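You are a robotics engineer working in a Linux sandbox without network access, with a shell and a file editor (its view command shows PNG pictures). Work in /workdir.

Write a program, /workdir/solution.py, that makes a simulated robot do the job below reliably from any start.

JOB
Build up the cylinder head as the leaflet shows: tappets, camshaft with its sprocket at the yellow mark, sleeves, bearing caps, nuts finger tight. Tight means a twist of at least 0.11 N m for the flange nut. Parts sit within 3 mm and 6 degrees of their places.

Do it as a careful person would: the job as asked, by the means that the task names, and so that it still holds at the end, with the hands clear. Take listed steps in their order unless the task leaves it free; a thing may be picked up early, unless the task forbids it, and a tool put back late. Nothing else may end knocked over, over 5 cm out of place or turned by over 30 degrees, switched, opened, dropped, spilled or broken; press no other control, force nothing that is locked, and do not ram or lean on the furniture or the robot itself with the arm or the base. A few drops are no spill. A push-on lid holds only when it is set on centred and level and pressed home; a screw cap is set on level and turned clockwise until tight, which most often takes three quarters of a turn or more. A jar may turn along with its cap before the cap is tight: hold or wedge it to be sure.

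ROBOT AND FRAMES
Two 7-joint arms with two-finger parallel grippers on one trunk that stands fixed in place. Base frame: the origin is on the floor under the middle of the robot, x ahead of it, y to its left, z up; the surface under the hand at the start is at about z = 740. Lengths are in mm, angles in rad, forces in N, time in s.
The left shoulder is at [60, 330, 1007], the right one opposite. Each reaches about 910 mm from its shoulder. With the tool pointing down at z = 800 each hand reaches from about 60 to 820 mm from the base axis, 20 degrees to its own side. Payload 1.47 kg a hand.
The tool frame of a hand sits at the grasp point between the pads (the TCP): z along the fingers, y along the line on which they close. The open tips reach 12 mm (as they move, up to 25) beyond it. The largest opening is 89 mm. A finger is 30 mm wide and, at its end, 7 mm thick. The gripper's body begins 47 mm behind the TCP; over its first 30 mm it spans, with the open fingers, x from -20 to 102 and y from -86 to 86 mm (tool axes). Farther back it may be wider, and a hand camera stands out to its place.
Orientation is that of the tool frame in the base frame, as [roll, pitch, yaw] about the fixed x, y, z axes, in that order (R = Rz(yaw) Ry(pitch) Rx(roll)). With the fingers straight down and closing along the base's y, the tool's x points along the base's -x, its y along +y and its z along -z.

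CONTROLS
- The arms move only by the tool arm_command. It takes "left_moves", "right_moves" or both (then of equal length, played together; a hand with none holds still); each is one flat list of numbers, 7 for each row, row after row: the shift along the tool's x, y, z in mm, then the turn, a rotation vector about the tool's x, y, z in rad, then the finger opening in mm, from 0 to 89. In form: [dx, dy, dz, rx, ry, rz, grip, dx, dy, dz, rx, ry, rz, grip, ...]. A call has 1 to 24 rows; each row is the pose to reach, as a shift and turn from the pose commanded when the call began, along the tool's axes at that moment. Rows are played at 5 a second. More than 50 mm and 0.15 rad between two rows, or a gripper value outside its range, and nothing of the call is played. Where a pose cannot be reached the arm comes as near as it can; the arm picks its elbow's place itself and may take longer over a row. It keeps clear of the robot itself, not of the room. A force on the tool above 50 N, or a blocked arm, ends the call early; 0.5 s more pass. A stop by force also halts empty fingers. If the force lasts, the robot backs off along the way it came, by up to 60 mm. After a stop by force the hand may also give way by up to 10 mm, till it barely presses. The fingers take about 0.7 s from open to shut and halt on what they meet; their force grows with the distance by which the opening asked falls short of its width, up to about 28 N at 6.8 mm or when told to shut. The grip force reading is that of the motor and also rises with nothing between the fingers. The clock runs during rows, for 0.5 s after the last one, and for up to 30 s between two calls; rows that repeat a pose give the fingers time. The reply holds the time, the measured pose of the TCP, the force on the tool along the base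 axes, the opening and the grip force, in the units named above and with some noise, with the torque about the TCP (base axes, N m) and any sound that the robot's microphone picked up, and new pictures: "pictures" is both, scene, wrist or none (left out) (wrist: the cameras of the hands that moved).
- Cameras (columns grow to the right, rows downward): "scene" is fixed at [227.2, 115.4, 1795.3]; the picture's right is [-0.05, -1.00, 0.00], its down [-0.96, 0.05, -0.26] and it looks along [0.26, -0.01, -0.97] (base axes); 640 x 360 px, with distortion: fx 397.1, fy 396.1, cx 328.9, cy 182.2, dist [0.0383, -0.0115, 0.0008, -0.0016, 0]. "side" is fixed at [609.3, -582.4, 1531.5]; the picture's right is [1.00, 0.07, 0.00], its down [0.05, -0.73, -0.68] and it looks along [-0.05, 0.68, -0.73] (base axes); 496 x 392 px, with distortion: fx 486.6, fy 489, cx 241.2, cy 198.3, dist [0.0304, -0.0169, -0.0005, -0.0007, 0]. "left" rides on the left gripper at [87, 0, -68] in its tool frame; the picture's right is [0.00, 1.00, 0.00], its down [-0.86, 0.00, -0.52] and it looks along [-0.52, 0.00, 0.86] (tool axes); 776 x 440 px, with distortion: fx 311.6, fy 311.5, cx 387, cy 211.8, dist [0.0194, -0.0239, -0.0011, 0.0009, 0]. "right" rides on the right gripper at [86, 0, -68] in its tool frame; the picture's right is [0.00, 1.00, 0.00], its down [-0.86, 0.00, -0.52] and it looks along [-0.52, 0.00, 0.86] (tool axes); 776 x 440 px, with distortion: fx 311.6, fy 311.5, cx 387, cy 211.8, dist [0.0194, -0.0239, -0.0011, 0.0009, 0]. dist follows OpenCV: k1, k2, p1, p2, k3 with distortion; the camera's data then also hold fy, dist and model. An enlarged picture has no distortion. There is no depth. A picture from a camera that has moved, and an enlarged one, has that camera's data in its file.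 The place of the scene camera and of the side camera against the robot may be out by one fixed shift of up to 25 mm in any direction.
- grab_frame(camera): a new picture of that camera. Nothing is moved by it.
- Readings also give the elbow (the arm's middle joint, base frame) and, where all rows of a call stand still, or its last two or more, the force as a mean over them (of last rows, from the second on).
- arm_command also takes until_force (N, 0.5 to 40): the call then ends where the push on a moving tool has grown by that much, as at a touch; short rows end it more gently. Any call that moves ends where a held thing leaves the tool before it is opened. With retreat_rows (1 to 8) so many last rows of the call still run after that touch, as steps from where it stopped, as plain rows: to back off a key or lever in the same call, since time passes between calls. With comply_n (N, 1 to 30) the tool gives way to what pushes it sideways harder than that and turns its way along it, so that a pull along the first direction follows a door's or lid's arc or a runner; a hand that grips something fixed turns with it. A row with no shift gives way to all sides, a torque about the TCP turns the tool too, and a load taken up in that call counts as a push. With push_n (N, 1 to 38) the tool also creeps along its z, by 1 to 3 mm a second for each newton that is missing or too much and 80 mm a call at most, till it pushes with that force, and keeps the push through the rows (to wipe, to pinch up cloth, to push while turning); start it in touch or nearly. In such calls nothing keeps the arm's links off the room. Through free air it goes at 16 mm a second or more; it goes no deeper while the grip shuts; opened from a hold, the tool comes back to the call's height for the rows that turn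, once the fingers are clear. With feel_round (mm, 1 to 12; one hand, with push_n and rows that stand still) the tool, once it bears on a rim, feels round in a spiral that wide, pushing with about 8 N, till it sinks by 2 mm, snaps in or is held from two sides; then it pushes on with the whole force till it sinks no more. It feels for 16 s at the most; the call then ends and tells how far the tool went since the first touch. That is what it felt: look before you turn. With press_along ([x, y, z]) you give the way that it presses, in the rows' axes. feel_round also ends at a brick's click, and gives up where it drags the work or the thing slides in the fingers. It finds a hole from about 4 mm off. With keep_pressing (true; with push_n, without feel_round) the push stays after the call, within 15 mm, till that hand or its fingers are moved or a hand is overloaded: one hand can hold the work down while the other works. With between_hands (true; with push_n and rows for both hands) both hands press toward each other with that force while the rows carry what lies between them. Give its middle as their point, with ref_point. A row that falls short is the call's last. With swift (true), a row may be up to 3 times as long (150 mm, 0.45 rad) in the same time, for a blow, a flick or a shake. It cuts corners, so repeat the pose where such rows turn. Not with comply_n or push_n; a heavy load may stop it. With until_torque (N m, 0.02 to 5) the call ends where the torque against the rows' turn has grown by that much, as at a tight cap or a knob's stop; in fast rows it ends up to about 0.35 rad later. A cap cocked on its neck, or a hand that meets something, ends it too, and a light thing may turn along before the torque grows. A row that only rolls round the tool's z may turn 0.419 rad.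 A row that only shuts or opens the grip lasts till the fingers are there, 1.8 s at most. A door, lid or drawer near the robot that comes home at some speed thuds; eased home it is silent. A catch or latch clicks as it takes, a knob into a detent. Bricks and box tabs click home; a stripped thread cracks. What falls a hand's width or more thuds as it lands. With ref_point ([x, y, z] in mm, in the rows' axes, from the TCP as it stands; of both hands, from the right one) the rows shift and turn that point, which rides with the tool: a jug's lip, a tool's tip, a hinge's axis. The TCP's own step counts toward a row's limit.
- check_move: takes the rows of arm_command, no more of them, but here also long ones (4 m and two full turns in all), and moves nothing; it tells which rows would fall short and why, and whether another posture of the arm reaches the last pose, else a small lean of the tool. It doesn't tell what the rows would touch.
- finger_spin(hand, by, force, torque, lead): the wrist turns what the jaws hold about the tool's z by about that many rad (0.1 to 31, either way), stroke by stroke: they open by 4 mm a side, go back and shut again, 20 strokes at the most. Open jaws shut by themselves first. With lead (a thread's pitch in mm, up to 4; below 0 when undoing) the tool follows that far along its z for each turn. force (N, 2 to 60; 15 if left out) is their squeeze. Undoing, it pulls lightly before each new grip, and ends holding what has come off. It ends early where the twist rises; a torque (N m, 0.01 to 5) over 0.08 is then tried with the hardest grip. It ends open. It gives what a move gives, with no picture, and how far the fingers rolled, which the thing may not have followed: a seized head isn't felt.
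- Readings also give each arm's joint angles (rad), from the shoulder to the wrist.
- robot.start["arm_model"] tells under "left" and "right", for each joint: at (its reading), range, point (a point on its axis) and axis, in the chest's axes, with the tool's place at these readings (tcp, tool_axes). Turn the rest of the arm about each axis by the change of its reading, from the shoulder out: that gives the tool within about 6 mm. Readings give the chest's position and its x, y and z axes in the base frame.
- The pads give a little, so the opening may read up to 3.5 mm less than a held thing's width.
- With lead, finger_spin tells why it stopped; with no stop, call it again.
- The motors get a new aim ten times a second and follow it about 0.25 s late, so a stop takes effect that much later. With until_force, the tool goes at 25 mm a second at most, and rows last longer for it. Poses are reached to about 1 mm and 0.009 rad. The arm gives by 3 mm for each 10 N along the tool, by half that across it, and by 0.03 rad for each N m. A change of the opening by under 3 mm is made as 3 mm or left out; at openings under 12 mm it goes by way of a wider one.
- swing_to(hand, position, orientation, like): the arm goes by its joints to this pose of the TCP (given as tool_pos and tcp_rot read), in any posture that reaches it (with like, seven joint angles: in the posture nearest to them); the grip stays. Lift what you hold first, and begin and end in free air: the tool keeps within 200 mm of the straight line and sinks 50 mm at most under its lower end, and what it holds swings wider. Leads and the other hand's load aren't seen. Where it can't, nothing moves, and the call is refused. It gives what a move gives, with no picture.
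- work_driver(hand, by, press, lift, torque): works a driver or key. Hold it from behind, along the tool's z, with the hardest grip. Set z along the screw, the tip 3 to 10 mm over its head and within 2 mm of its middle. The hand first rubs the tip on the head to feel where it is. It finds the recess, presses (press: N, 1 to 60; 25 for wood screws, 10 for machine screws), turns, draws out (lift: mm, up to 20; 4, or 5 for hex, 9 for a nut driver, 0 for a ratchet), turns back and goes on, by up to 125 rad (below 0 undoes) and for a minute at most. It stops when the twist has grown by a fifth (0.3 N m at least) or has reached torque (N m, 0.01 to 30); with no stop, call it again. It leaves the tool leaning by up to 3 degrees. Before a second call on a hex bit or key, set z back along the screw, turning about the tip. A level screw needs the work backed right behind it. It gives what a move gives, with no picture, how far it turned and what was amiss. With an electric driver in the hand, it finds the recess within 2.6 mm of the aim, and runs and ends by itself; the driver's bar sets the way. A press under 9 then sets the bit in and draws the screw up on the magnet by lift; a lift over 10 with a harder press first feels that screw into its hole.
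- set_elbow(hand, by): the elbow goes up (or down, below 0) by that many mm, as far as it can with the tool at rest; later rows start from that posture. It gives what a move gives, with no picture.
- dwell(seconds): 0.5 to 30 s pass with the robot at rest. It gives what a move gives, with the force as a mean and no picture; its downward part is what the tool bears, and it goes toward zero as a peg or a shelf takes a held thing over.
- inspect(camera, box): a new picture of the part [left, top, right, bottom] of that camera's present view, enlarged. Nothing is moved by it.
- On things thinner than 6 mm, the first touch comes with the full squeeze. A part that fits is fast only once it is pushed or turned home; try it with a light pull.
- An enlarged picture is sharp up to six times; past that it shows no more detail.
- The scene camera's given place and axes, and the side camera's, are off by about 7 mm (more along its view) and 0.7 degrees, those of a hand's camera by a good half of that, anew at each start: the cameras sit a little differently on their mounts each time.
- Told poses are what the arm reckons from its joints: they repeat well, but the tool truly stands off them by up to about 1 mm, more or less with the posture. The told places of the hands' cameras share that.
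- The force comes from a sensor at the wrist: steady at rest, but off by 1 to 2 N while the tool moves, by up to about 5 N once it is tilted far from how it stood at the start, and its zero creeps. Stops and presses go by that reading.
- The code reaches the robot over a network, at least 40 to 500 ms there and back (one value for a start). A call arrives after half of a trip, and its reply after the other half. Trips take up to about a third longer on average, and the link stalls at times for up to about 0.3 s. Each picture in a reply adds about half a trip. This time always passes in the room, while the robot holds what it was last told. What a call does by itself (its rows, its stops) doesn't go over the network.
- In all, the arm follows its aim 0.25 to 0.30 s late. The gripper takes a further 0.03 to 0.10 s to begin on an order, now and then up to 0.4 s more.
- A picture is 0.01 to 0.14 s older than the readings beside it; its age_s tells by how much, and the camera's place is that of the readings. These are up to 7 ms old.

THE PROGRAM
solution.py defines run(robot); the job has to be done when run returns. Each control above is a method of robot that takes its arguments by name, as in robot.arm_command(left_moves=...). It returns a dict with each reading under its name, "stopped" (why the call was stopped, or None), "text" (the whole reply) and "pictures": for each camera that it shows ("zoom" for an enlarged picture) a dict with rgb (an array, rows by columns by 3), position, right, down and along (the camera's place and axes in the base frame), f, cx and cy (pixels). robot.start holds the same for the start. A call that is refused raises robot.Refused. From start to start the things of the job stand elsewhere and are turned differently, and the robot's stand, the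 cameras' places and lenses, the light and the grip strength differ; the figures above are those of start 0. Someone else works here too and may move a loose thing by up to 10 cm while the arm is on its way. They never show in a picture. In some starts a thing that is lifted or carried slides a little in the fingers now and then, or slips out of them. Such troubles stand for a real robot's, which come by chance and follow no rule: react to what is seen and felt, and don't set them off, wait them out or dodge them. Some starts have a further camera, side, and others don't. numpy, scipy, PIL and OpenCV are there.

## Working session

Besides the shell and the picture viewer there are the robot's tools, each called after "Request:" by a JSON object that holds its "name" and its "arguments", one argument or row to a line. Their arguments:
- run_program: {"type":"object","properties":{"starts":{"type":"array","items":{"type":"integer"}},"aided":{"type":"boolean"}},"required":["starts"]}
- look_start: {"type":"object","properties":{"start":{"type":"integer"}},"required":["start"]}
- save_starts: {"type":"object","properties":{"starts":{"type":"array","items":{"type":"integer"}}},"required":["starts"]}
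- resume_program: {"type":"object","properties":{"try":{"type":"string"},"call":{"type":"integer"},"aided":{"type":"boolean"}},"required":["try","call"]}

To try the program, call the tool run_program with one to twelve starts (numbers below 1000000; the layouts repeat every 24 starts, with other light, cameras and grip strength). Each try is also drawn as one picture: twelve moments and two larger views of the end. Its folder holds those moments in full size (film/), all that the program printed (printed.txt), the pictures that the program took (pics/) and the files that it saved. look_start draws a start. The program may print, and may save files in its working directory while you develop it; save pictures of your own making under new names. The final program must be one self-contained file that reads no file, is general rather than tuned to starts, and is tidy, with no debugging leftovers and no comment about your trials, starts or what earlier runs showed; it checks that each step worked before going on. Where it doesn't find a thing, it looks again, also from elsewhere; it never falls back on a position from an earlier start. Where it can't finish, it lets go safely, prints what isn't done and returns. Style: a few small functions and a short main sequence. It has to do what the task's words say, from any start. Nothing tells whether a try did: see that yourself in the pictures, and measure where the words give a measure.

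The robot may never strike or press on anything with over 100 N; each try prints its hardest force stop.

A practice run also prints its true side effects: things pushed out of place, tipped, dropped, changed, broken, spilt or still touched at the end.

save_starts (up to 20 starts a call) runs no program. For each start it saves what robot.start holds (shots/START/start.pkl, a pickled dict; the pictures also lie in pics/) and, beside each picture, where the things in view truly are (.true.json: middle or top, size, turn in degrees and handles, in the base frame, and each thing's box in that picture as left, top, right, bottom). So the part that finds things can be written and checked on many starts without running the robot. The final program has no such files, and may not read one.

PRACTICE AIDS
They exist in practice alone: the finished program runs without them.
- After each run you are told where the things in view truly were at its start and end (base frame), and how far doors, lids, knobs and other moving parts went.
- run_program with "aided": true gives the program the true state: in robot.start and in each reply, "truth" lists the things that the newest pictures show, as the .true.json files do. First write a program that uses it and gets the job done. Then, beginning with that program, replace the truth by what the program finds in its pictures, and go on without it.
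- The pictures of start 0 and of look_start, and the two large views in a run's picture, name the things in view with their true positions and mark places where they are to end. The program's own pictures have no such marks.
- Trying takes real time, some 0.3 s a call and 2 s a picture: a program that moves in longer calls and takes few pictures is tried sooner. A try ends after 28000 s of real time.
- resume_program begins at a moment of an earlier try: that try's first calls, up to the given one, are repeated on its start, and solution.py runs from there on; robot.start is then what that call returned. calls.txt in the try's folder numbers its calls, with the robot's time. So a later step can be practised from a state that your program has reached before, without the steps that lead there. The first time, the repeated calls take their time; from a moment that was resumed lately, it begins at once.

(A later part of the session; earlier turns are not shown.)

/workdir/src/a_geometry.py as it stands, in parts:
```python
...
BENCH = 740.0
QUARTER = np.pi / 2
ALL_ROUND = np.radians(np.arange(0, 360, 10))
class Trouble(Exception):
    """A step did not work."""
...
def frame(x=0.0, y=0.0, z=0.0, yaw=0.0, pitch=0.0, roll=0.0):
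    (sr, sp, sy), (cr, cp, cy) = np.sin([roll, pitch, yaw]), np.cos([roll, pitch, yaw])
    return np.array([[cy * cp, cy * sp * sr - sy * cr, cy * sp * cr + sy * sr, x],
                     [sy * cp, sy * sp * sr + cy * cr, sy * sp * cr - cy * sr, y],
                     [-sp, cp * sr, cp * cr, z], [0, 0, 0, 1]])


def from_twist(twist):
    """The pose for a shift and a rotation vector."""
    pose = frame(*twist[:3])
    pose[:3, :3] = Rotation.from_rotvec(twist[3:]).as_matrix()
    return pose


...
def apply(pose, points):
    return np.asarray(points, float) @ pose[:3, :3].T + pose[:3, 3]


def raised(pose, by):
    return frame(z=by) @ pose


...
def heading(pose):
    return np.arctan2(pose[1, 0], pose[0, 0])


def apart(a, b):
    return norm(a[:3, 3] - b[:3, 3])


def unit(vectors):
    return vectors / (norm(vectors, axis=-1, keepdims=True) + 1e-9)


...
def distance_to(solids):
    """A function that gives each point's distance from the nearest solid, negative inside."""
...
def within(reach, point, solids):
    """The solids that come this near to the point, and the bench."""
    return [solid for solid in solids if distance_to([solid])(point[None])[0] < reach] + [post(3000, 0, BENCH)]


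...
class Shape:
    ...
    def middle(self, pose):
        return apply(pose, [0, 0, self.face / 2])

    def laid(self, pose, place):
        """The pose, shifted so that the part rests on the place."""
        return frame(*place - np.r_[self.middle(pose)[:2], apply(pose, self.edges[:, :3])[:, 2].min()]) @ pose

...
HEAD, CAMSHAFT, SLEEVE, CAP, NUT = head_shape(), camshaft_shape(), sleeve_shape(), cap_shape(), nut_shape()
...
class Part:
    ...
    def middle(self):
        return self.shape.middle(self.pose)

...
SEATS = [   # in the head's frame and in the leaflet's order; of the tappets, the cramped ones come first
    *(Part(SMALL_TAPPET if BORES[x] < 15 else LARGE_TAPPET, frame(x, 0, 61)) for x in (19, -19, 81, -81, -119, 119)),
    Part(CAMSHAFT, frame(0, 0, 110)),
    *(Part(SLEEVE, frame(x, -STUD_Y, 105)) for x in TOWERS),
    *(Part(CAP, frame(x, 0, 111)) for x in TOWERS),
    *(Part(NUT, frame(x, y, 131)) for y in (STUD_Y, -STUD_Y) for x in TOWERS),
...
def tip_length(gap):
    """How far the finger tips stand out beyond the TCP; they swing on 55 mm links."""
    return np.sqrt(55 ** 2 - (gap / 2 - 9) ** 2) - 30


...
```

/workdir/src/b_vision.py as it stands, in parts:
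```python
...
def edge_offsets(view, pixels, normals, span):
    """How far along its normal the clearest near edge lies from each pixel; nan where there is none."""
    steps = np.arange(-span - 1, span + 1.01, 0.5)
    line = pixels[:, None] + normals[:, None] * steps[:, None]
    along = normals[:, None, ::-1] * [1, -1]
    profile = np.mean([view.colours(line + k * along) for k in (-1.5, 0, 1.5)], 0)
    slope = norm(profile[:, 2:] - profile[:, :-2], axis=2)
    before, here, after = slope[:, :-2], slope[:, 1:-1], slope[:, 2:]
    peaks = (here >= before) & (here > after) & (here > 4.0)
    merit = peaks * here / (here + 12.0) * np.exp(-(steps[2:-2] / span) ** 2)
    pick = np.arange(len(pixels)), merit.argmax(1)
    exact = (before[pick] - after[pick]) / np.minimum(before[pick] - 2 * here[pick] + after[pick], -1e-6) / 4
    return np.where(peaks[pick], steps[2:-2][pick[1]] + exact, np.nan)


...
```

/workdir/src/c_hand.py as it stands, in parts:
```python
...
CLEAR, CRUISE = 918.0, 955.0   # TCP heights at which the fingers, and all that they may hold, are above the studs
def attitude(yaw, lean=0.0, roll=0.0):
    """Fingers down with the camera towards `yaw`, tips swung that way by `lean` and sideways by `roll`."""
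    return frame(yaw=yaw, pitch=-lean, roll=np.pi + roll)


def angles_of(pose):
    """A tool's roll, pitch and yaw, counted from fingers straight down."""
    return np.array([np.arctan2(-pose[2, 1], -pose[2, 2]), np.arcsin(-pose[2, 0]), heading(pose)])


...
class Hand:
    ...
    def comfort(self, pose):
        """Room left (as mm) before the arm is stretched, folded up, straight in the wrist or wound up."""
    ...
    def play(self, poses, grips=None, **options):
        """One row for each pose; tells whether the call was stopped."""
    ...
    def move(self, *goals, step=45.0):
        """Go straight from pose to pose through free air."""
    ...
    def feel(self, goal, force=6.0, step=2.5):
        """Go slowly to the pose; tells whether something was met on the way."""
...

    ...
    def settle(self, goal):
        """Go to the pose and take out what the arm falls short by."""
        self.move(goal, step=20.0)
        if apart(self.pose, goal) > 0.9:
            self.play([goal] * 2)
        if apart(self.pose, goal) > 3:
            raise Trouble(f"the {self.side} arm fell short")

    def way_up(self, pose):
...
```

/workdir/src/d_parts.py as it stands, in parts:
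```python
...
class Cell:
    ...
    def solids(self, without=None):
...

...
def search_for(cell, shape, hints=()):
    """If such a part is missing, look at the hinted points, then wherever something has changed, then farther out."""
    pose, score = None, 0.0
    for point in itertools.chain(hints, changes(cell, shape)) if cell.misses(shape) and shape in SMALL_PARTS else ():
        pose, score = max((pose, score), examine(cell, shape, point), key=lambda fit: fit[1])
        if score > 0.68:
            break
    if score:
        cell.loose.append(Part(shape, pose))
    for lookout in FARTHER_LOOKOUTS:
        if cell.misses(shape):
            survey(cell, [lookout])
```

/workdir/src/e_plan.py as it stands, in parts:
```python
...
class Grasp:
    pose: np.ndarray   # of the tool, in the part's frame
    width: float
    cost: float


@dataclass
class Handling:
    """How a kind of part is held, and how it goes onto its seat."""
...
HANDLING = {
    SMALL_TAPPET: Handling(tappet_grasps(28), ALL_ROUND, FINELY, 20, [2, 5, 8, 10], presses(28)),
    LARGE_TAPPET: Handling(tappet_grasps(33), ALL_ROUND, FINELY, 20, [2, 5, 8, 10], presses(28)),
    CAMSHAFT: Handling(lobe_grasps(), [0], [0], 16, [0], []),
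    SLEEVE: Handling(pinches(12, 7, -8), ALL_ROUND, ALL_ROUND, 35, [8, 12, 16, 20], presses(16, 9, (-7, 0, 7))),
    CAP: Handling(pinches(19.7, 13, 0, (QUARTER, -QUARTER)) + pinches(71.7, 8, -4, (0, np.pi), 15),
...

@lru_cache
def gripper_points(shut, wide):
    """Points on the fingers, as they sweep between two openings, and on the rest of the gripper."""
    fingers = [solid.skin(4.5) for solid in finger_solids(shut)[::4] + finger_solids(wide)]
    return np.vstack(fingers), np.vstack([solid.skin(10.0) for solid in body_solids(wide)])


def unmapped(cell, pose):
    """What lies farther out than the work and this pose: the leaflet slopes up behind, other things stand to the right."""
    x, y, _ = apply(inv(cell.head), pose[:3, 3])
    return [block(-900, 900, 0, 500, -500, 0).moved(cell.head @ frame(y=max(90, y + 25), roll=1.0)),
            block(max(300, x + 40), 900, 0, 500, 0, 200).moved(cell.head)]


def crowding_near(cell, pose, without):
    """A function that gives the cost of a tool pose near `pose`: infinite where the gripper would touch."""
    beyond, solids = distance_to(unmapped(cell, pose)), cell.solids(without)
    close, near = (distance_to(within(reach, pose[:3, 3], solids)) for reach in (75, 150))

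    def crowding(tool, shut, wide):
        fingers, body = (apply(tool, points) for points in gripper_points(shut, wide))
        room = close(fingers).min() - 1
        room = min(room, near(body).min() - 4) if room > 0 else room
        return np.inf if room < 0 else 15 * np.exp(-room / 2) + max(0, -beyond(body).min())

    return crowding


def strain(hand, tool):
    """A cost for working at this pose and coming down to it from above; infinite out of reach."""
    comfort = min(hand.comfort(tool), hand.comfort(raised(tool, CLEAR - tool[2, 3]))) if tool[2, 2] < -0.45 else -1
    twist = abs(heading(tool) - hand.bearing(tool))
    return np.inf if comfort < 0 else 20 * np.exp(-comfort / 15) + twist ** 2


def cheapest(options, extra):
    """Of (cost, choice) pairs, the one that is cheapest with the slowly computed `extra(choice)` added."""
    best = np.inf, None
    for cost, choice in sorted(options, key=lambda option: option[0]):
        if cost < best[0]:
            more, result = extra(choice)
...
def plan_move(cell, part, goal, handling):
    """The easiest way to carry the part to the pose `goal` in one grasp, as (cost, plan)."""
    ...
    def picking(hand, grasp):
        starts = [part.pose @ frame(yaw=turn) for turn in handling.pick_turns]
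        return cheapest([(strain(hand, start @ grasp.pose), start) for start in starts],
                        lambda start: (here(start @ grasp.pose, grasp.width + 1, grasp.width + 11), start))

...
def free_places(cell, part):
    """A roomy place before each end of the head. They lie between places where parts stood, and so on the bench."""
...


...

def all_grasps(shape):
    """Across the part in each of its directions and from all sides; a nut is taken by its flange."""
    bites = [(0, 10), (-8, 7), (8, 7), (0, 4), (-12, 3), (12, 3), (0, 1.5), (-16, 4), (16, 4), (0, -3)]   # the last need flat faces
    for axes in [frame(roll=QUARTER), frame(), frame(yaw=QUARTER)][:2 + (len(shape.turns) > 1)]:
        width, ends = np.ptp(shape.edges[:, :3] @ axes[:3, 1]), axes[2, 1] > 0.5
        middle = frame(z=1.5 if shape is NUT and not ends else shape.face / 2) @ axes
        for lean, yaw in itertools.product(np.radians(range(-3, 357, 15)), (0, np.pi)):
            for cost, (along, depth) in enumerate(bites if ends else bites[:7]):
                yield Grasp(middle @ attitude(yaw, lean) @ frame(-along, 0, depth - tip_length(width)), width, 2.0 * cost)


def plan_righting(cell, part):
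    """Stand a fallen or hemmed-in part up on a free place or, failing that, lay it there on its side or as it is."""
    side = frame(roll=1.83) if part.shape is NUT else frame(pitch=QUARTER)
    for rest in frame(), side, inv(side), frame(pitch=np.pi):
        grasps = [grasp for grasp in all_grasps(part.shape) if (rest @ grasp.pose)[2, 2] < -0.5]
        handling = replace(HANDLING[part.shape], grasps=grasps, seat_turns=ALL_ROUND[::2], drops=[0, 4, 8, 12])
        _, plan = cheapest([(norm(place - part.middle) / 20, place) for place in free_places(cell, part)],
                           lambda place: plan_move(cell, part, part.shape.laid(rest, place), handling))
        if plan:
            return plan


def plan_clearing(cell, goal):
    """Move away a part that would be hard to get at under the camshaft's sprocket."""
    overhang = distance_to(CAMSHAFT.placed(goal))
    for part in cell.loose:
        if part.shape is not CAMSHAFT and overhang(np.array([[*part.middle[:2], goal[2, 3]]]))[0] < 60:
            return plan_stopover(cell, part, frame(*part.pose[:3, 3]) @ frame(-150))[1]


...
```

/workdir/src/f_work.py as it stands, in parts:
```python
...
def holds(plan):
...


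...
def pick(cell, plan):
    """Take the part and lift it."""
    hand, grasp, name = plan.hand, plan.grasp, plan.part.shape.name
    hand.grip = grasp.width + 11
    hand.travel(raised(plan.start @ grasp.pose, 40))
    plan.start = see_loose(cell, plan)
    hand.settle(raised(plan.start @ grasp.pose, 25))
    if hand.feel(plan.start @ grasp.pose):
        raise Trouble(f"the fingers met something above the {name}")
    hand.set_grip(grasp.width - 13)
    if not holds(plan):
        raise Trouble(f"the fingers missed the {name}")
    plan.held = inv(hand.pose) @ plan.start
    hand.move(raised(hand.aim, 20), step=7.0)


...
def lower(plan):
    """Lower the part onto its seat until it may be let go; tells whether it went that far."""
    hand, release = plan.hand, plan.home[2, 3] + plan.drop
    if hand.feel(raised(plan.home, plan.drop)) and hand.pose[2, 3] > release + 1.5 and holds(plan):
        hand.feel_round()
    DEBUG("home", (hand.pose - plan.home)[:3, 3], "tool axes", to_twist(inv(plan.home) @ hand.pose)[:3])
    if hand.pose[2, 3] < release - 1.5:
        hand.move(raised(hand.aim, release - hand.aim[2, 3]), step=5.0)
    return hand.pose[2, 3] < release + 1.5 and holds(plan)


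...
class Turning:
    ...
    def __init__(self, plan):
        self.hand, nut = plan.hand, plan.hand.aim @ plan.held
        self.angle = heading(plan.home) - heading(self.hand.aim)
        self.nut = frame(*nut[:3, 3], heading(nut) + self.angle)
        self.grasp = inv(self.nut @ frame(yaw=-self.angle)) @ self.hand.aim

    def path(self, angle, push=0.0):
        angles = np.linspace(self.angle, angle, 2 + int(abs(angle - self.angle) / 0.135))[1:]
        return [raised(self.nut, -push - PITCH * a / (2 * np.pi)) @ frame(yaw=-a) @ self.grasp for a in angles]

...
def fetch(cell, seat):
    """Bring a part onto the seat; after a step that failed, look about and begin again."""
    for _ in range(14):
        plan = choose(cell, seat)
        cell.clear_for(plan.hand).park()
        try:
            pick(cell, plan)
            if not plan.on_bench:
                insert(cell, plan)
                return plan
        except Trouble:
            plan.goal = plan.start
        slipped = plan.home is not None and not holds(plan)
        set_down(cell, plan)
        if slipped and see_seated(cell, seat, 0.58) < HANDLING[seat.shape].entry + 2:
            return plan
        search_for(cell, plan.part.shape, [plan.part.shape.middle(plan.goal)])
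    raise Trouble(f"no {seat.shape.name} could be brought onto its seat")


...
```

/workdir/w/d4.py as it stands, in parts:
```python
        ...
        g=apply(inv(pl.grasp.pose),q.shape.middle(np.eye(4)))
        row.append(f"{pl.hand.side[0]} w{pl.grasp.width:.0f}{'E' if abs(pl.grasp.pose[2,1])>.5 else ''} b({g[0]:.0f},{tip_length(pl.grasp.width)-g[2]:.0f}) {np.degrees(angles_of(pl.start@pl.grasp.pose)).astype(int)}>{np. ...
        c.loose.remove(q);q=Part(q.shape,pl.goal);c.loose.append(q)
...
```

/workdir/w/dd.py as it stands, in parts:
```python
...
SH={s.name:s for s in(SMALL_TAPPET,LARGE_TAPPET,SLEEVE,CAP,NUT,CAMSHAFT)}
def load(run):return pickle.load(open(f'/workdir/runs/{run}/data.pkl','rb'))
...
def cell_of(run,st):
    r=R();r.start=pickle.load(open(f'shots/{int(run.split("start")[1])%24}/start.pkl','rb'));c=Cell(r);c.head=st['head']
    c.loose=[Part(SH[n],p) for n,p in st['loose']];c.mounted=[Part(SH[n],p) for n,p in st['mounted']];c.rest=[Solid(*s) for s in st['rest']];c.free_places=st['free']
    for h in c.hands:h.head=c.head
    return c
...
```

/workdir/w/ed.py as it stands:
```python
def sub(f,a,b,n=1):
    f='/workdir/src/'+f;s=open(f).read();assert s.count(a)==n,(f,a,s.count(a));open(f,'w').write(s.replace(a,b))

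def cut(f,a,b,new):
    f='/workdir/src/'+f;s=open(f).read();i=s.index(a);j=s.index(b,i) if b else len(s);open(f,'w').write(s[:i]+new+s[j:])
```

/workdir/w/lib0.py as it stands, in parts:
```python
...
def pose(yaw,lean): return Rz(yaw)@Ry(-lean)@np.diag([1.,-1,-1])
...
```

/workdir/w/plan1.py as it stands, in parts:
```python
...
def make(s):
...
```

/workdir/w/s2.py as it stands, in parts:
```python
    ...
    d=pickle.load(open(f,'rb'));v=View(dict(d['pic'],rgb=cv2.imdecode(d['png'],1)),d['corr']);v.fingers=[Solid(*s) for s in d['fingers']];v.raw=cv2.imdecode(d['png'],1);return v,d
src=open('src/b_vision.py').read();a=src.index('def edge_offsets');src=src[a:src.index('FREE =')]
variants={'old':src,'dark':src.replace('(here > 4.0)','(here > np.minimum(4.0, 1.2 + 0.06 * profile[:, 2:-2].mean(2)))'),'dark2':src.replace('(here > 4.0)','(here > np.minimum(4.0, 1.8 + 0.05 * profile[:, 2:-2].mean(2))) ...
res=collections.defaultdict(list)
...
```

```bash
cd /workdir && cat > /tmp/e3.py <<'EOF'
exec(open('/workdir/w/ed.py').read())
sub('b_vision.py','(here > 4.0)','(here > np.minimum(4.0, 1.8 + 0.05 * profile[:, 2:-2].mean(2)))')
sub('c_hand.py','''        self.move(goal, step=20.0)
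        if apart(self.pose, goal) > 0.9:
            self.play([goal] * 2)
        if apart(self.pose, goal) > 3:
            raise Trouble(f"the {self.side} arm fell short")
''','''        for allowed in 2, 2, 3:
            self.move(goal, step=20.0)
            if apart(self.pose, goal) > 0.9:
                self.play([goal] * 2)
            if apart(self.pose, goal) < allowed:
                return
        raise Trouble(f"the {self.side} arm fell short")
''')
sub('f_work.py','''    if hand.feel(raised(plan.home, plan.drop)) and hand.pose[2, 3] > release + 1.5 and holds(plan):
''','''    hand.feel(raised(plan.home, plan.drop))
    if hand.pose[2, 3] > release + 1.5 and holds(plan):
''')
cut('f_work.py','''        self.hand, nut = plan.hand''','    def path(','''        self.hand, self.grasp = plan.hand, inv(plan.held)
        self.nut = raised(plan.home @ plan.held, (self.hand.aim - plan.home)[2, 3])
        self.angle = heading(plan.home) - heading(self.hand.aim)

''')
sub('f_work.py','''        slipped = plan.home is not None and not holds(plan)
''','''        slipped = plan.home is not None and not holds(plan) and norm((plan.hand.pose - plan.home)[:2, 3]) < 40
''')
sub('e_plan.py','''    side = frame(roll=1.83) if part.shape is NUT else frame(pitch=QUARTER)
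    for rest in frame(), side, inv(side), frame(pitch=np.pi):
''','''    side = frame(roll=1.83) if part.shape is NUT else frame(pitch=QUARTER)
    for rest in frame(), frame(pitch=0.25), frame(pitch=-0.45), side, inv(side), frame(pitch=np.pi):
''')
EOF
python3 /tmp/e3.py; sed -i "s/c.free_places=st\['free'\]/c.found=[Part(SH[n],p) for n,p in st.get('found',[])]/" w/dd.py; ls w/*.pkl; export OMP_NUM_THREADS=1; (python3 w/d4.py w/fallen_029_start16.pkl > w/p1.txt 2>&1 &); python3 w/d4.py w/fallen_029_start3.pkl; sleep 30; cat w/p1.txt
```

```text
w/fallen.pkl
w/fallen_029_start16.pkl
w/fallen_029_start23.pkl
w/fallen_029_start3.pkl
w/r0.pkl
w/r1.pkl
17 lar [  87 -245   16] 90 r w33 b(-8,7) [ 17 -54  76]>[ 32 -19] d12 z1 [ 177 -182] t1
17 sma [ 13 -32  71] 0 NONE [ 12 -32] t16
17 sma [ -31 -221   13] 90 r w28 b(0,1) [  8  33 -12]>[-57 -19] d8 z1 [-234 -162] t1
19 lar [ 298 -200   14] 0 r w33 b(12,3) [ 1 32 -9]>[ 32 -40] d0 z1 [ 160 -231] t1
19 lar [ 146 -215   17] 90 r w33 b(8,7) [  8  32 -44]>[-57 -59] d12 z1 [  38 -233] t1
19 sma [85  0 86] 118 r w28 b(-12,3) [  3 -58  78]>[3 0] d0 z1 [ 202 -229] t3
19 lar [  84 -274   17] 90 l w33 b(0,4) [   6   32 -128]>[-57  19] d8 z1 [  38 -233] t1
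19 sma [-38 -96  14] 180 r w28 b(-12,3) [  0 -12 -30]>[-12   0] d0 z-1 | l w28 b(-8,7) [  0 -57 -99]>[32 40] d12 z0 | l w28 b(-8,7) [  0 -57  39]>[32 39] d12 z1 [-234 -144] t14
19 sma [-104  -33   72] 90 r w28 b(-12,3) [ -2 -56 -18]>[ 32 119] d8 z1 [-206 -176] t1
23 lar [ 10 -35  75] 90 r w33 b(0,1) [-11   3  75]>[ 3 19] d0 z0 | l w33 b(-8,7) [  0 -57  19]>[  32 -120] d12 z1 [   0 -227] t7
23 sma [-115 -163   14] 90 l w28E b(16,4) [  0 -13  23]>[ 18 -70] d0 z0 | l w28 b(-12,3) [ 17 -55   5]>[32 39] d8 z1 [-104 -232] t8
3 lar [ -28 -199   14] 0 r w33 b(-8,7) [ 1  1 37]>[ 3 40] d0 z1 [  -4 -226] t4
3 sma [ -94 -153   14] 90 l w28 b(12,3) [  9   3 -41]>[  3 -40] d0 z0 | l w28 b(0,4) [  0  18 -40]>[ -57 -120] d4 z1 [-118 -211] t8
13 lar [  72 -214   13] 0 l w33 b(-8,7) [  0   1 -67]>[  3 -40] d0 z1 [  59 -229] t2
13 lar [ 8 32 74] 90 NONE [ 8 33] t6
13 sma [-23 -84  13] 0 l w28 b(0,2) [  0 -12 -21]>[-12  40] d0 z1 [ -17 -209] t5
13 sma [-61 -80  13] 90 NONE [-63 -80] t10
13 sma [-220  -39   13] 180 l w28 b(-8,7) [  0 -56 -89]>[32 80] d12 z0 | l w28 b(-12,3) [-17 -55  94]>[  32 -100] d12 z1 [-125 -192] t3
15 lar [ 197 -159   14] 0 l w33 b(-8,7) [  0 -11 -56]>[-12 -80] d0 z1 [ 188 -184] t2
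15 lar [ 122 -117   17] 90 r w28E b(-16,4) [  0   1 -23]>[  3 110] d4 z0 | l w33 b(12,3) [-20  16  13]>[-57  80] d12 z1 [ -57 -230] t8
15 sma [79 -1 85] 61 NONE [79 -2] t11
15 sma [-14 -33  72] 90 NONE [-13 -34] t8
16 sma [ 76 -86  14] 90 l w28E b(-0,4) [ -1 -20 -28]>[ 18 -30] d0 z0 | r w28 b(0,4) [ 0 33 59]>[-57 -40] d8 z1 [ -45 -223] t8
16 lar [-22 -87  14] 0 NONE [-22 -88] t22
16 lar [ -16 -223   17] 90 l w28E b(-8,7) [ 0  0 -4]>[ 3 -9] d0 z0 | l w33 b(-12,3) [-17 -55  94]>[  32 -120] d8 z1 [ -16 -205] t6
16 sma [-197 -134   14] 90 l w28 b(12,3) [-11  32  18]>[ -57 -100] d12 z1 [-182 -176] t0
```

```bash
cd /workdir && cat > w/d5.py <<'EOF'
exec(open('w/dd.py').read())
CASES={(17,13,-32),(13,8,32),(13,-61,-80),(15,79,-1),(15,-14,-33),(16,-22,-87)}
for f in sys.argv[1:]:
  for r,st,name,pose,t in pickle.load(open(f,'rb')):
    if pose is None:continue
    c=cell_of(r,st);at=apply(inv(c.head),t['centre']).astype(int)
    if (int(r[9:]),*at[:2]) not in CASES:continue
    D0=load(r)[0]['state'];c.found=[Part(SH[n],p) for n,p in D0['loose']];q=Part(SH[name],pose)
    c.loose=[p for p in c.found if distance_to(p.solids)(q.middle[None])[0]>25 or p.shape is CAMSHAFT]
    cam=[p for p in c.loose if p.shape is CAMSHAFT][0]
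    print(r,name,at,'axis',(inv(c.head)@pose)[:3,2].round(2),'cam at',(inv(c.head)@cam.pose)[:2,3])
    room=distance_to(within(150,q.middle,c.solids()));best={}
    for g in all_grasps(q.shape):
        for turn in ALL_ROUND[::2] if abs(g.pose[2,1])<.5 else [0]:
            tool=pose@frame(yaw=turn)@g.pose
            if tool[2,2]>-.5:continue
            k=max(min(h.comfort(tool),h.comfort(raised(tool,CLEAR-tool[2,3]))) for h in c.hands)
            for o in(11,5):
                fi,bo=gripper_points(g.width+1,g.width+o);a=room(apply(tool,fi)).min()
                if a<-4:continue
                b=room(apply(tool,bo)).min();key=(o,k>0)
                if min(a,b-2)>best.get(key,[-9])[0]:best[key]=(min(a,b-2),'fing %.1f body %.1f k %.0f'%(a,b,k),np.degrees(angles_of(tool)).round(),'E' if abs(g.pose[2,1])>.5 else '',g.cost/2)
    for k in sorted(best):print('   ',k,*best[k][1:])
EOF
export OMP_NUM_THREADS=1; (python3 w/d5.py w/fallen_029_start16.pkl > w/p1.txt 2>&1 &); python3 w/d5.py w/fallen_029_start3.pkl; sleep 45; cat w/p1.txt
```

```text
029_start17 small tappet [ 13 -32  71] axis [-0.  0.  1.] cam at [ -48.9 -160. ]
    (5, np.False_) fing 1.8 body 14.9 k -53 [  1.  33. 174.]  6.0
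    (5, np.True_) fing 2.3 body 8.0 k 71 [ -1.   3. -47.]  5.0
    (11, np.False_) fing -0.4 body 25.5 k -33 [ -2. -57.  -5.]  3.0
    (11, np.True_) fing -0.1 body 3.5 k 73 [ -1.   3. -27.]  5.0
029_start13 large tappet [ 8 32 74] axis [-1.  -0.1  0. ] cam at [   2.4 -130.7]
    (5, np.False_) fing 3.7 body 22.9 k -217 [ 0. 30.  0.] E 9.0
    (11, np.False_) fing 3.3 body 22.8 k -217 [ 0. 30.  0.] E 9.0
029_start13 small tappet [-61 -80  13] axis [ 1.   0.1 -0.1] cam at [   2.4 -130.7]
    (5, np.False_) fing 6.1 body 10.6 k -58 [  -5.    9. -177.] E 9.0
    (5, np.True_) fing 2.4 body -0.7 k 37 [  5. -18.   3.] E 3.0
    (11, np.False_) fing 5.8 body 10.6 k -58 [  -5.    9. -177.] E 9.0
    (11, np.True_) fing 2.4 body -0.7 k 37 [  5. -18.   3.] E 3.0
029_start15 small tappet [79 -1 85] axis [-0.5 -0.7  0.5] cam at [  -9.2 -134.7]
    (5, np.False_) fing -2.0 body 3.7 k -88 [  0. -12. 151.]  5.0
    (5, np.True_) fing 0.9 body 14.7 k 42 [ 17. -10. -42.]  4.0
    (11, np.False_) fing -2.6 body 20.7 k -53 [ -41.   40. -148.] E 8.0
    (11, np.True_) fing -0.9 body 11.5 k 13 [-18.  16. 136.]  5.0
029_start15 small tappet [-14 -33  72] axis [1.  0.1 0. ] cam at [  -9.2 -134.7]
    (5, np.False_) fing 1.5 body 18.4 k -44 [   0.   36. -168.] E 3.0
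    (5, np.True_) fing 1.7 body 19.3 k 21 [ -0. -30.  12.] E 9.0
    (11, np.False_) fing 1.1 body 7.0 k -44 [   0.    6. -168.] E 4.0
    (11, np.True_) fing 1.3 body 2.3 k 36 [-0.  0. 12.] E 5.0
029_start16 large tappet [-22 -87  14] axis [0. 0. 1.] cam at [  -0.3 -139. ]
    (5, np.False_) fing 4.9 body 13.0 k -63 [ -2.   3. 179.]  6.0
    (5, np.True_) fing 1.4 body 9.3 k 43 [  2. -11. -21.]  3.0
    (11, np.False_) fing 4.8 body 13.0 k -63 [ -2.   3. 179.]  6.0
    (11, np.True_) fing 0.9 body 6.0 k 70 [  2.   4. -21.]  5.0
```

```bash
cd /workdir && cat > /tmp/e4.py <<'EOF'
exec(open('/workdir/w/ed.py').read())
sub('e_plan.py','''    width: float
    cost: float
''','''    width: float
    cost: float
    spare: float = 11.0   # how much wider the fingers are on their way down
''')
sub('e_plan.py','grasp.width + 1, grasp.width + 11), start))','grasp.width + 1, grasp.width + grasp.spare), start))')
sub('f_work.py','hand.grip = grasp.width + 11','hand.grip = grasp.width + grasp.spare')
sub('e_plan.py','''        room = min(room, near(body).min() - 4) if room > 0 else room
        return np.inf if room < 0 else 15 * np.exp(-room / 2) + max(0, -beyond(body).min())
''','''        room = min(room, near(body).min() - 4) if room > -0.7 else room
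        return np.inf if room <= -0.7 else 15 * np.exp(-room / 2) + 40 * (room < 0) + max(0, -beyond(body).min())
''')
sub('e_plan.py','20 * np.exp(-comfort / 15) + twist ** 2','20 * np.exp(-comfort / 15) + twist ** 2 + 60 * (1 + tool[2, 2]) ** 2')
sub('e_plan.py','''            for cost, (along, depth) in enumerate(bites if ends else bites[:7]):
                yield Grasp(middle @ attitude(yaw, lean) @ frame(-along, 0, depth - tip_length(width)), width, 2.0 * cost)
''','''            for rank, (along, depth) in enumerate(bites if ends else bites[:7]):
                pose = middle @ attitude(yaw, lean) @ frame(-along, 0, depth - tip_length(width))
                yield Grasp(pose, width, 3.0 * rank, spare)
''')
sub('e_plan.py','def all_grasps(shape):','def all_grasps(shape, spare):')
cut('e_plan.py','def plan_righting(','def plan_clearing','''def plan_righting(cell, part):
    """Set a fallen or hemmed-in part on a free place: upright, so near that it rocks upright, or else on its side or head."""
    side = frame(roll=1.83) if part.shape is NUT else frame(pitch=QUARTER)
    standing, lying = [frame(pitch=tilt) for tilt in (0, 0.4, -0.4)], [side, inv(side), frame(pitch=np.pi)]

    def laying(choice):
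        rest, place, spare = choice
        grasps = [grasp for grasp in all_grasps(part.shape, spare) if (rest @ grasp.pose)[2, 2] < -0.5]
        handling = replace(HANDLING[part.shape], grasps=grasps, seat_turns=ALL_ROUND[::2], drops=[0, 4, 8, 12])
        return plan_move(cell, part, part.shape.laid(rest, place), handling)

    for spare, rests in itertools.product((11, 5), (standing, lying)):
        _, plan = cheapest([(norm(place - part.middle) / 20 + 100 * (1 - rest[2, 2]), (rest, place, spare))
                            for rest in rests for place in free_places(cell, part)], laying)
        if plan:
            return plan


''')
EOF
python3 /tmp/e4.py; sed -i "s/ d{pl.drop} z{pl.goal\[2,2\]:.0f}/ s{pl.grasp.spare} d{pl.drop} z{pl.goal[2,2]:.1f}/" w/d4.py; export OMP_NUM_THREADS=1; (python3 w/d4.py w/fallen_029_start16.pkl > w/p1.txt 2>&1 &); timeout 560 python3 w/d4.py w/fallen_029_start3.pkl; sleep 15; cat w/p1.txt
```

```text
17 lar [  87 -245   16] 90 l w33 b(0,10) [  0  16 -88]>[-49   0] s11 d4 z0.9 [ 177 -182] t4
17 sma [ 13 -32  71] 0 r w28 b(12,3) [ -1   2 -47]>[3 0] s5 d0 z1.0 [ 177 -182] t30
17 sma [ -31 -221   13] 90 l w28 b(0,4) [ -2  18 -18]>[-49   0] s11 d4 z0.9 [ 177 -182] t3
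19 lar [ 298 -200   14] 0 r w33 b(-8,7) [0 2 0]>[ 3 19] s11 d0 z1.0 [ 160 -231] t3
19 lar [ 146 -215   17] 90 r w33 b(8,7) [  8  32 -44]>[-34 -59] s11 d8 z0.9 [  38 -233] t4
19 sma [85  0 86] 118 r w28 b(0,4) [  1 -13  80]>[ 25 -19] s11 d0 z0.9 [ 202 -229] t9
19 lar [  84 -274   17] 90 l w33 b(-8,7) [ -7 -41  52]>[  25 -120] s11 d4 z0.9 [  38 -233] t4
19 sma [-38 -96  14] 180 r w28 b(-12,3) [  0 -12 -30]>[-12   0] s11 d0 z-1.0 | l w28 b(-8,7) [  0 -57 -99]>[32 40] s11 d12 z0.0 | l w28 b(-12,3) [ 13 -41  31]>[25  0] s11 d4 z0.9 [-234 -144] t20
19 sma [-104  -33   72] 90 r w28 b(-12,3) [ -2 -56 -18]>[10 99] s11 d0 z0.9 [-206 -176] t2
23 lar [ 10 -35  75] 90 r w33 b(0,1) [-11   3  75]>[ 3 19] s11 d0 z0.0 | l w33 b(-8,7) [  0 -41  19]>[  25 -120] s11 d4 z0.9 [  36 -211] t15
23 sma [-115 -163   14] 90 l w28E b(16,4) [  0 -13  23]>[ 18 -70] s11 d0 z0.0 | l w28 b(-12,3) [ 13 -41  11]>[ 25 -80] s11 d4 z0.9 [-104 -232] t15
3 lar [ -28 -199   14] 0 r w33 b(-8,7) [ 1  1 37]>[ 3 40] s11 d0 z1.0 [  -4 -226] t12
3 sma [ -94 -153   14] 90 l w28 b(12,3) [  9   3 -41]>[  3 -40] s11 d0 z0.0 | l w28 b(0,4) [  0  18 -40]>[-49  59] s11 d4 z0.9 [-118 -211] t14
13 lar [  72 -214   13] 0 l w33 b(-8,7) [  0   1 -67]>[  3 -40] s11 d0 z1.0 [  59 -229] t1
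13 lar [ 8 32 74] 90 NONE [ 8 33] t12
13 sma [-23 -84  13] 0 l w28 b(0,2) [  0 -12 -21]>[-12  40] s11 d0 z1.0 [ -17 -209] t14
13 sma [-61 -80  13] 90 NONE [-63 -80] t19
13 sma [-220  -39   13] 180 l w28 b(-8,7) [  0 -56 -89]>[32 80] s11 d12 z0.0 | l w28 b(-12,3) [  0 -41  80]>[  25 -100] s11 d4 z0.9 [-125 -192] t9
15 lar [ 197 -159   14] 0 l w33 b(-8,7) [  0 -11 -56]>[-12 -80] s11 d0 z1.0 [ 188 -184] t2
15 lar [ 122 -117   17] 90 r w28E b(-16,4) [  0   1 -23]>[  3 110] s11 d4 z0.0 | l w33 b(12,3) [-20  16  13]>[-49  59] s11 d12 z0.9 [ -57 -230] t14
15 sma [79 -1 85] 61 r w28 b(-12,3) [ 17  -9 -42]>[ 25 119] s5 d4 z0.9 [   7 -186] t20
15 sma [-14 -33  72] 90 l w28E b(12,3) [ 0 -4 11]>[18 -9] s11 d0 z0.0 | l w28 b(-8,7) [  0 -41  80]>[ 25 -80] s11 d4 z0.9 [ -83 -226] t14
16 sma [ 76 -86  14] 90 l w28E b(0,4) [ -1 -20 -28]>[ 18 -30] s11 d0 z0.0 | l w28 b(-8,7) [   0  -41 -120]>[ 25 -80] s11 d4 z0.9 [ -45 -223] t16
16 lar [-22 -87  14] 0 r w33 b(-0,4) [  1   3 -10]>[ 3 40] s11 d0 z1.0 [ -16 -205] t20
```

```bash
cd /workdir && cat > /tmp/e5.py <<'EOF'
exec(open('/workdir/w/ed.py').read())
cut('e_plan.py','def plan_righting(','def plan_clearing','''STANDING = {0: 0, 0.4: 8, -0.4: 8}   # tilts from which a part rocks upright when it is let go, and their costs
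LYING = {1.57: 0, -1.57: 0, 1.95: 8, -1.95: 8, np.pi: 100}


def plan_righting(cell, part):
    """Stand a fallen or hemmed-in part up on a free place or, failing that, lay it there to be taken anew."""
    def laying(choice):
        rest, place, spare = choice
        grasps = [grasp for grasp in all_grasps(part.shape, spare) if (rest @ grasp.pose)[2, 2] < -0.5]
        handling = replace(HANDLING[part.shape], grasps=grasps, seat_turns=ALL_ROUND[::2], drops=[0, 4, 8, 12])
        return plan_move(cell, part, part.shape.laid(rest, place), handling)

    for spare, tilts in itertools.product((11, 5), (STANDING, LYING)):
        _, plan = cheapest([(cost + norm(place - part.middle) / 20, (frame(pitch=tilt), place, spare))
                            for tilt, cost in tilts.items() for place in free_places(cell, part)], laying)
        if plan:
            return plan


''')
EOF
python3 /tmp/e5.py; cat > w/d6.py <<'EOF'
exec(open('w/dd.py').read())
rng=np.random.default_rng(int(sys.argv[1]))
def show(c,q):
    c.loose.append(q);t0=time.time();row=[]
    for k in range(4):
        pl=plan_righting(c,q)
        if not pl:row.append('NONE');break
        g=apply(inv(pl.grasp.pose),q.shape.middle(np.eye(4)))
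        row.append(f"{pl.hand.side[0]} w{pl.grasp.width:.0f}{'E' if abs(pl.grasp.pose[2,1])>.5 else ''} b{pl.grasp.cost/3:.0f} {np.degrees(angles_of(pl.start@pl.grasp.pose)).astype(int)}>{np.degrees(angles_of(pl.goal@pl.grasp.pose)).astype(int)} s{pl.grasp.spare} d{pl.drop} z{pl.goal[2,2]:.1f}")
        c.loose.remove(q);p=pl.goal;z=p[2,2];want=0 if z>.8 else np.pi if z<-.8 else 1.8 if q.shape is NUT else QUARTER
        ax=np.cross([0,0,1],p[:3,2]);p=from_twist(np.r_[0,0,0,unit(ax)*(want-np.arccos(np.clip(z,-1,1)))])@p
        q=Part(q.shape,q.shape.laid(p,np.r_[q.shape.middle(pl.goal)[:2],BENCH]));c.loose.append(q)
        if q.upright:break
    c.loose.remove(q);return ' | '.join(row)+' t%.0f'%(time.time()-t0)
for n in range(int(sys.argv[2])):
    s=int(rng.integers(24));c=make(s);shape=[NUT,SLEEVE,CAP,NUT][n%4];k={NUT:11,SLEEVE:7,CAP:9}[shape]
    cam=[p for p in c.loose if p.shape is CAMSHAFT][0];c.mounted=SEATS[:k];c.loose=[p for p in c.loose if p.shape not in [x.shape for x in c.mounted]]
    src=[p for p in c.loose if p.shape is shape][rng.integers(2)];c.loose.remove(src)
    tilt=[frame(roll=1.83) if shape is NUT else frame(pitch=QUARTER),frame(pitch=np.pi)][int(rng.random()<.3)]
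    while 1:
        f=rng.random();pt=src.pose[:3,3]*(1-f)+c.head[:3,3]*f+np.r_[rng.normal(size=2)*25,0];x,y,_=apply(inv(c.head),pt)
        pt[2]=BENCH+(58 if abs(x)<142 and abs(y)<51 else 0);pose=shape.laid(frame(yaw=rng.random()*7)@tilt,pt)
        if y<70 and distance_to(c.solids())(apply(pose,shape.edges[:,:3])+[0,0,.6]).min()>.5:break
    print(s,shape.name[:3],(int(x),int(y)),'z%.0f'%pose[2,2],show(c,Part(shape,pose)),flush=True)
EOF
export OMP_NUM_THREADS=1; (timeout 500 python3 w/d6.py 1 20 > w/p1.txt 2>&1 &); timeout 500 python3 w/d6.py 2 20; sleep 15; cat w/p1.txt
```

```text
20 nut (120, -140) z-1 r w18 b4 [  0 -42 -96]>[  0  26 -20] s11 d12 z-0.4 | l w18 b4 [  0 -10 -20]>[  0   3 -60] s11 d4 z0.0 | r w18 b4 [  0 -55 -60]>[  0  25 -20] s11 d12 z0.9 t7
7 sle (-65, -160) z-1 r w12 b4 [  0 -42 -46]>[ 0 26 80] s11 d12 z-0.4 | l w12 b4 [  0 -42  79]>[  0  25 -80] s11 d12 z0.9 t9
22 bea (-208, -39) z0 l w20E b4 [  0 -12  70]>[  0 -11 -89] s11 d0 z0.0 | r w72 b4 [  0 -41   0]>[  0  25 -80] s11 d12 z0.9 t2
14 nut (14, 39) z-0 NONE t9
18 nut (128, -33) z-0 NONE t7
18 sle (-61, -38) z-1 NONE t44
13 bea (-219, -2) z-1 l w20 b4 [  0 -12 -56]>[  0 -12 -90] s11 d0 z-1.0 | r w72 b4 [  0 -42   0]>[  0  26 -80] s11 d8 z-0.4 | l w72 b4 [  0 -42 -80]>[ 0 25 40] s11 d8 z0.9 t2
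8 nut (188, -96) z-0 r w18 b5 [  0  33 -60]>[  0 -42 110] s11 d12 z-1.0 | r w18 b4 [  0 -42 -99]>[ 0 26 20] s11 d12 z-0.4 | l w18 b4 [  0 -55  19]>[ 0 25 59] s11 d12 z0.9 t6
15 nut (207, -96) z-1 r w18 b4 [  0 -57 -54]>[ 0 11 59] s11 d4 z-0.4 | l w18 b6 [   0   31 -120]>[  0 -49  40] s11 d12 z0.9 t3
0 sle (-271, -223) z0 l w12 b5 [ 0 33 34]>[  0 -34  80] s11 d12 z0.9 t1
2 bea (-186, -82) z0 l w20E b4 [ 0  3 60]>[  0   2 -10] s11 d0 z0.0 | l w72 b4 [  0 -41  80]>[ 0 25  0] s11 d8 z0.9 t2
18 nut (75, -28) z-0 NONE t10
12 nut (-1, -28) z-1 NONE t8
20 sle (-248, -243) z0 r w12 b5 [ 0 33  4]>[  0 -34 -40] s11 d12 z0.9 t1
23 bea (-222, -20) z0 NONE t2
17 nut (-10, -32) z-1 l w18 b4 [  0 -57  13]>[  0 -57   9] s11 d0 z-1.0 | r w18 b4 [  0 -42 -80]>[  0  26 -40] s11 d12 z-0.4 | l w18 b4 [  0 -10 -40]>[ 0  3 40] s11 d4 z0.0 | l w18 b6 [   0   31 -140]>[  0 -49  20] s11 d12 z0.9 t14
22 nut (195, 1) z-1 r w18 b5 [   0   33 -128]>[  0 -35 100] s11 d12 z-0.4 | r w18 b4 [  0 -55 -80]>[ 0 25 80] s11 d12 z0.9 t2
12 sle (-252, -23) z-1 l w12 b4 [  0 -41 -69]>[   0   26 -100] s11 d12 z-0.4 | l w12 b4 [   0  -42 -100]>[   0   25 -100] s11 d12 z0.9 t7
7 bea (-291, 14) z0 l w72 b5 [  0  18 -33]>[  0 -49  40] s11 d12 z0.9 t0
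11 nut (190, -29) z-0 l w12E b7 [ 25 -54 -14]>[  0 -26  30] s11 d0 z0.0 | r w18 b4 [  0 -55 120]>[  0  25 -20] s11 d12 z0.9 t3
11 nut (178, -37) z-0 r w18 b4 [  0 -57  79]>[ 0 18 49] s11 d8 z-1.0 | r w18 b4 [  0 -42 -99]>[  0  26 -19] s11 d12 z-0.4 | r w18 b3 [  0   4 -19]>[ 0 18 40] s11 d8 z0.0 | l w18 b4 [  0 -55  39]>[   0   25 -120] s11 d12 z0.9 t10
6 sle (-179, -124) z0 r w12 b4 [  0 -12   1]>[  0 -11  19] s11 d4 z0.0 | r w12 b4 [  0 -11  19]>[  0 -11  19] s11 d4 z0.0 | r w12 b4 [  0 -11  19]>[  0 -11  19] s11 d4 z0.0 | r w12 b4 [  0 -11  19]>[  0 -11  19] s11 d4 z0.0 t105
23 bea (-226, -23) z0 l w72 b6 [ 0 18 26]>[  0 -49  59] s5 d4 z0.9 t1
21 nut (6, -24) z-0 NONE t9
11 nut (85, -40) z-0 l w12E b7 [ 25 -54   3]>[  0 -26  30] s11 d0 z0.0 | r w18 b4 [  0 -55 120]>[  0  25 -20] s11 d12 z0.9 t5
18 sle (-180, -73) z-1 r w12 b4 [  0 -42 -29]>[ 0 26 40] s11 d12 z-0.4 | l w12 b4 [  0 -42  40]>[   0   25 -100] s11 d12 z0.9 t10
12 bea (-235, 23) z0 l w72 b4 [  0 -41 -54]>[   0   25 -100] s11 d8 z0.9 t1
17 nut (-5, -31) z-0 NONE t13
2 nut (215, 42) z-1 r w18 b3 [   0   18 -131]>[  0 -50 -59] s11 d12 z-0.4 | r w18 b4 [  0 -55 120]>[ 0 25 59] s11 d12 z0.9 t3
```

```bash
cd /workdir && cat > /tmp/e6.py <<'EOF'
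exec(open('/workdir/w/ed.py').read())
cut('e_plan.py','def all_grasps(','def plan_clearing','''@lru_cache
def all_grasps(shape, spare=11.0, slants=(0, QUARTER)):
    """From all sides, closing across the part, along its axis or at slants between; a nut is taken by its flange."""
    bites = [(0, 10), (-8, 7), (8, 7), (0, 4), (-12, 3), (12, 3), (0, 1.5), (-16, 4), (16, 4), (0, -3)]   # the last need flat ends
    grasps = []
    for axes in [frame(roll=slant) for slant in slants] + [frame(yaw=QUARTER)] * (shape is CAP):
        across, ends = shape.edges[:, :3] @ axes[:3, 1], axes[2, 1] > 0.99
        middle = frame(z=1.5 if shape is NUT and axes[2, 1] == 0 else shape.face / 2) @ axes
        for lean, yaw in itertools.product(np.radians(range(-3, 357, 15)), (0, np.pi)):
            for rank, (along, depth) in enumerate(bites if ends else bites[:7]):
                pose = middle @ attitude(yaw, lean) @ frame(-along, 0, depth - tip_length(np.ptp(across)))
                grasps.append(Grasp(pose, np.ptp(across), 3.0 * rank, spare))
    return grasps


def plan_laying(cell, part, grasps, goals, turns=ALL_ROUND[::2], drops=(0, 4, 8, 12)):
    """The easiest way to lay the part down at one of the (cost, pose) goals, as (cost, plan)."""
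    spins = [0] if part.shape is CAP else ALL_ROUND[::2]
    return cheapest([(cost + apart(goal, part.pose) / 20, goal) for cost, goal in goals], lambda goal: plan_move(
        cell, part, goal, Handling([grasp for grasp in grasps if (goal @ grasp.pose)[2, 2] < -0.5], spins, turns, 0, drops, [])))


def plan_standing(cell, part, places):
    """The same for setting it down so nearly upright that it rocks onto its foot. A sleeve stands on either end."""
    tilt, ends = 0.65 if part.shape is NUT else 0.4, (0, np.pi) if part.shape is SLEEVE else (0,)
    goals = [(8 * abs(way), part.shape.laid(frame(pitch=end + way * tilt), place))
             for way, end, place in itertools.product((0, 1, -1), ends, places)]
    return plan_laying(cell, part, all_grasps(part.shape), goals, drops=(0, 3, 6))


def plan_sidelong(cell, part, places):
    """The same for laying it on its side where it can be stood up next."""
    shape, goals = part.shape, []
    for place, turn, way in itertools.product(places, ALL_ROUND[::6], (1, -1) if shape is CAP else (1,)):
        level, steep = (shape.laid(frame(yaw=turn, pitch=way * tilt), place) for tilt in (1.8 if shape is NUT else QUARTER, 1.95))
        cost, _ = plan_standing(replace(cell, loose=[p for p in cell.loose if p is not part]), Part(shape, level), [place])
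        goals += [(cost, level), (cost + 8, steep)]
    return plan_laying(cell, part, all_grasps(shape), goals, [0])


def plan_righting(cell, part):
    """Stand a fallen or hemmed-in part up on a free place, else lay it there on its side, else bring it there as it lies."""
    places = free_places(cell, part)
    cramped = all_grasps(part.shape, 5.0, tuple(np.radians(range(-72, 91, 18))))
    return (plan_standing(cell, part, places)[1] or plan_sidelong(cell, part, places)[1]
            or plan_laying(cell, part, cramped, [(0, part.shape.laid(part.pose, place)) for place in places])[1])


''')
sub('e_plan.py','replace(cell, loose=[p for p in cell.loose if p is not part])','cell')
sub('d_parts.py','''    if score:
        cell.loose.append(Part(shape, pose))''','''    if score:
        cell.loose.append(Part(shape, pose @ frame(z=shape.face, pitch=np.pi) if shape is SLEEVE and pose[2, 2] < 0 else pose))''')
EOF
python3 /tmp/e6.py; grep -n "solids(" src/e_plan.py src/f_work.py | head -20
```

```text
src/e_plan.py:78:    fingers = [solid.skin(4.5) for solid in finger_solids(shut)[::4] + finger_solids(wide)]
src/e_plan.py:79:    return np.vstack(fingers), np.vstack([solid.skin(10.0) for solid in body_solids(wide)])
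src/e_plan.py:91:    beyond, solids = distance_to(unmapped(cell, pose)), cell.solids(without)
src/e_plan.py:168:    costs = 0.1 * abs(x) + 0.4 * abs(y + 170) - np.minimum(distance_to(cell.solids(part))(places + [0, 0, 10]), 70)
src/e_plan.py:260:    room = distance_to(cell.solids() + unmapped(cell, plan.start) + [post(3000, 0, BENCH + 28)])
src/f_work.py:27:    pose, score = locate(view, part.shape, plan.start, 8, blockers=within(120, part.middle, cell.solids()))[0]
```

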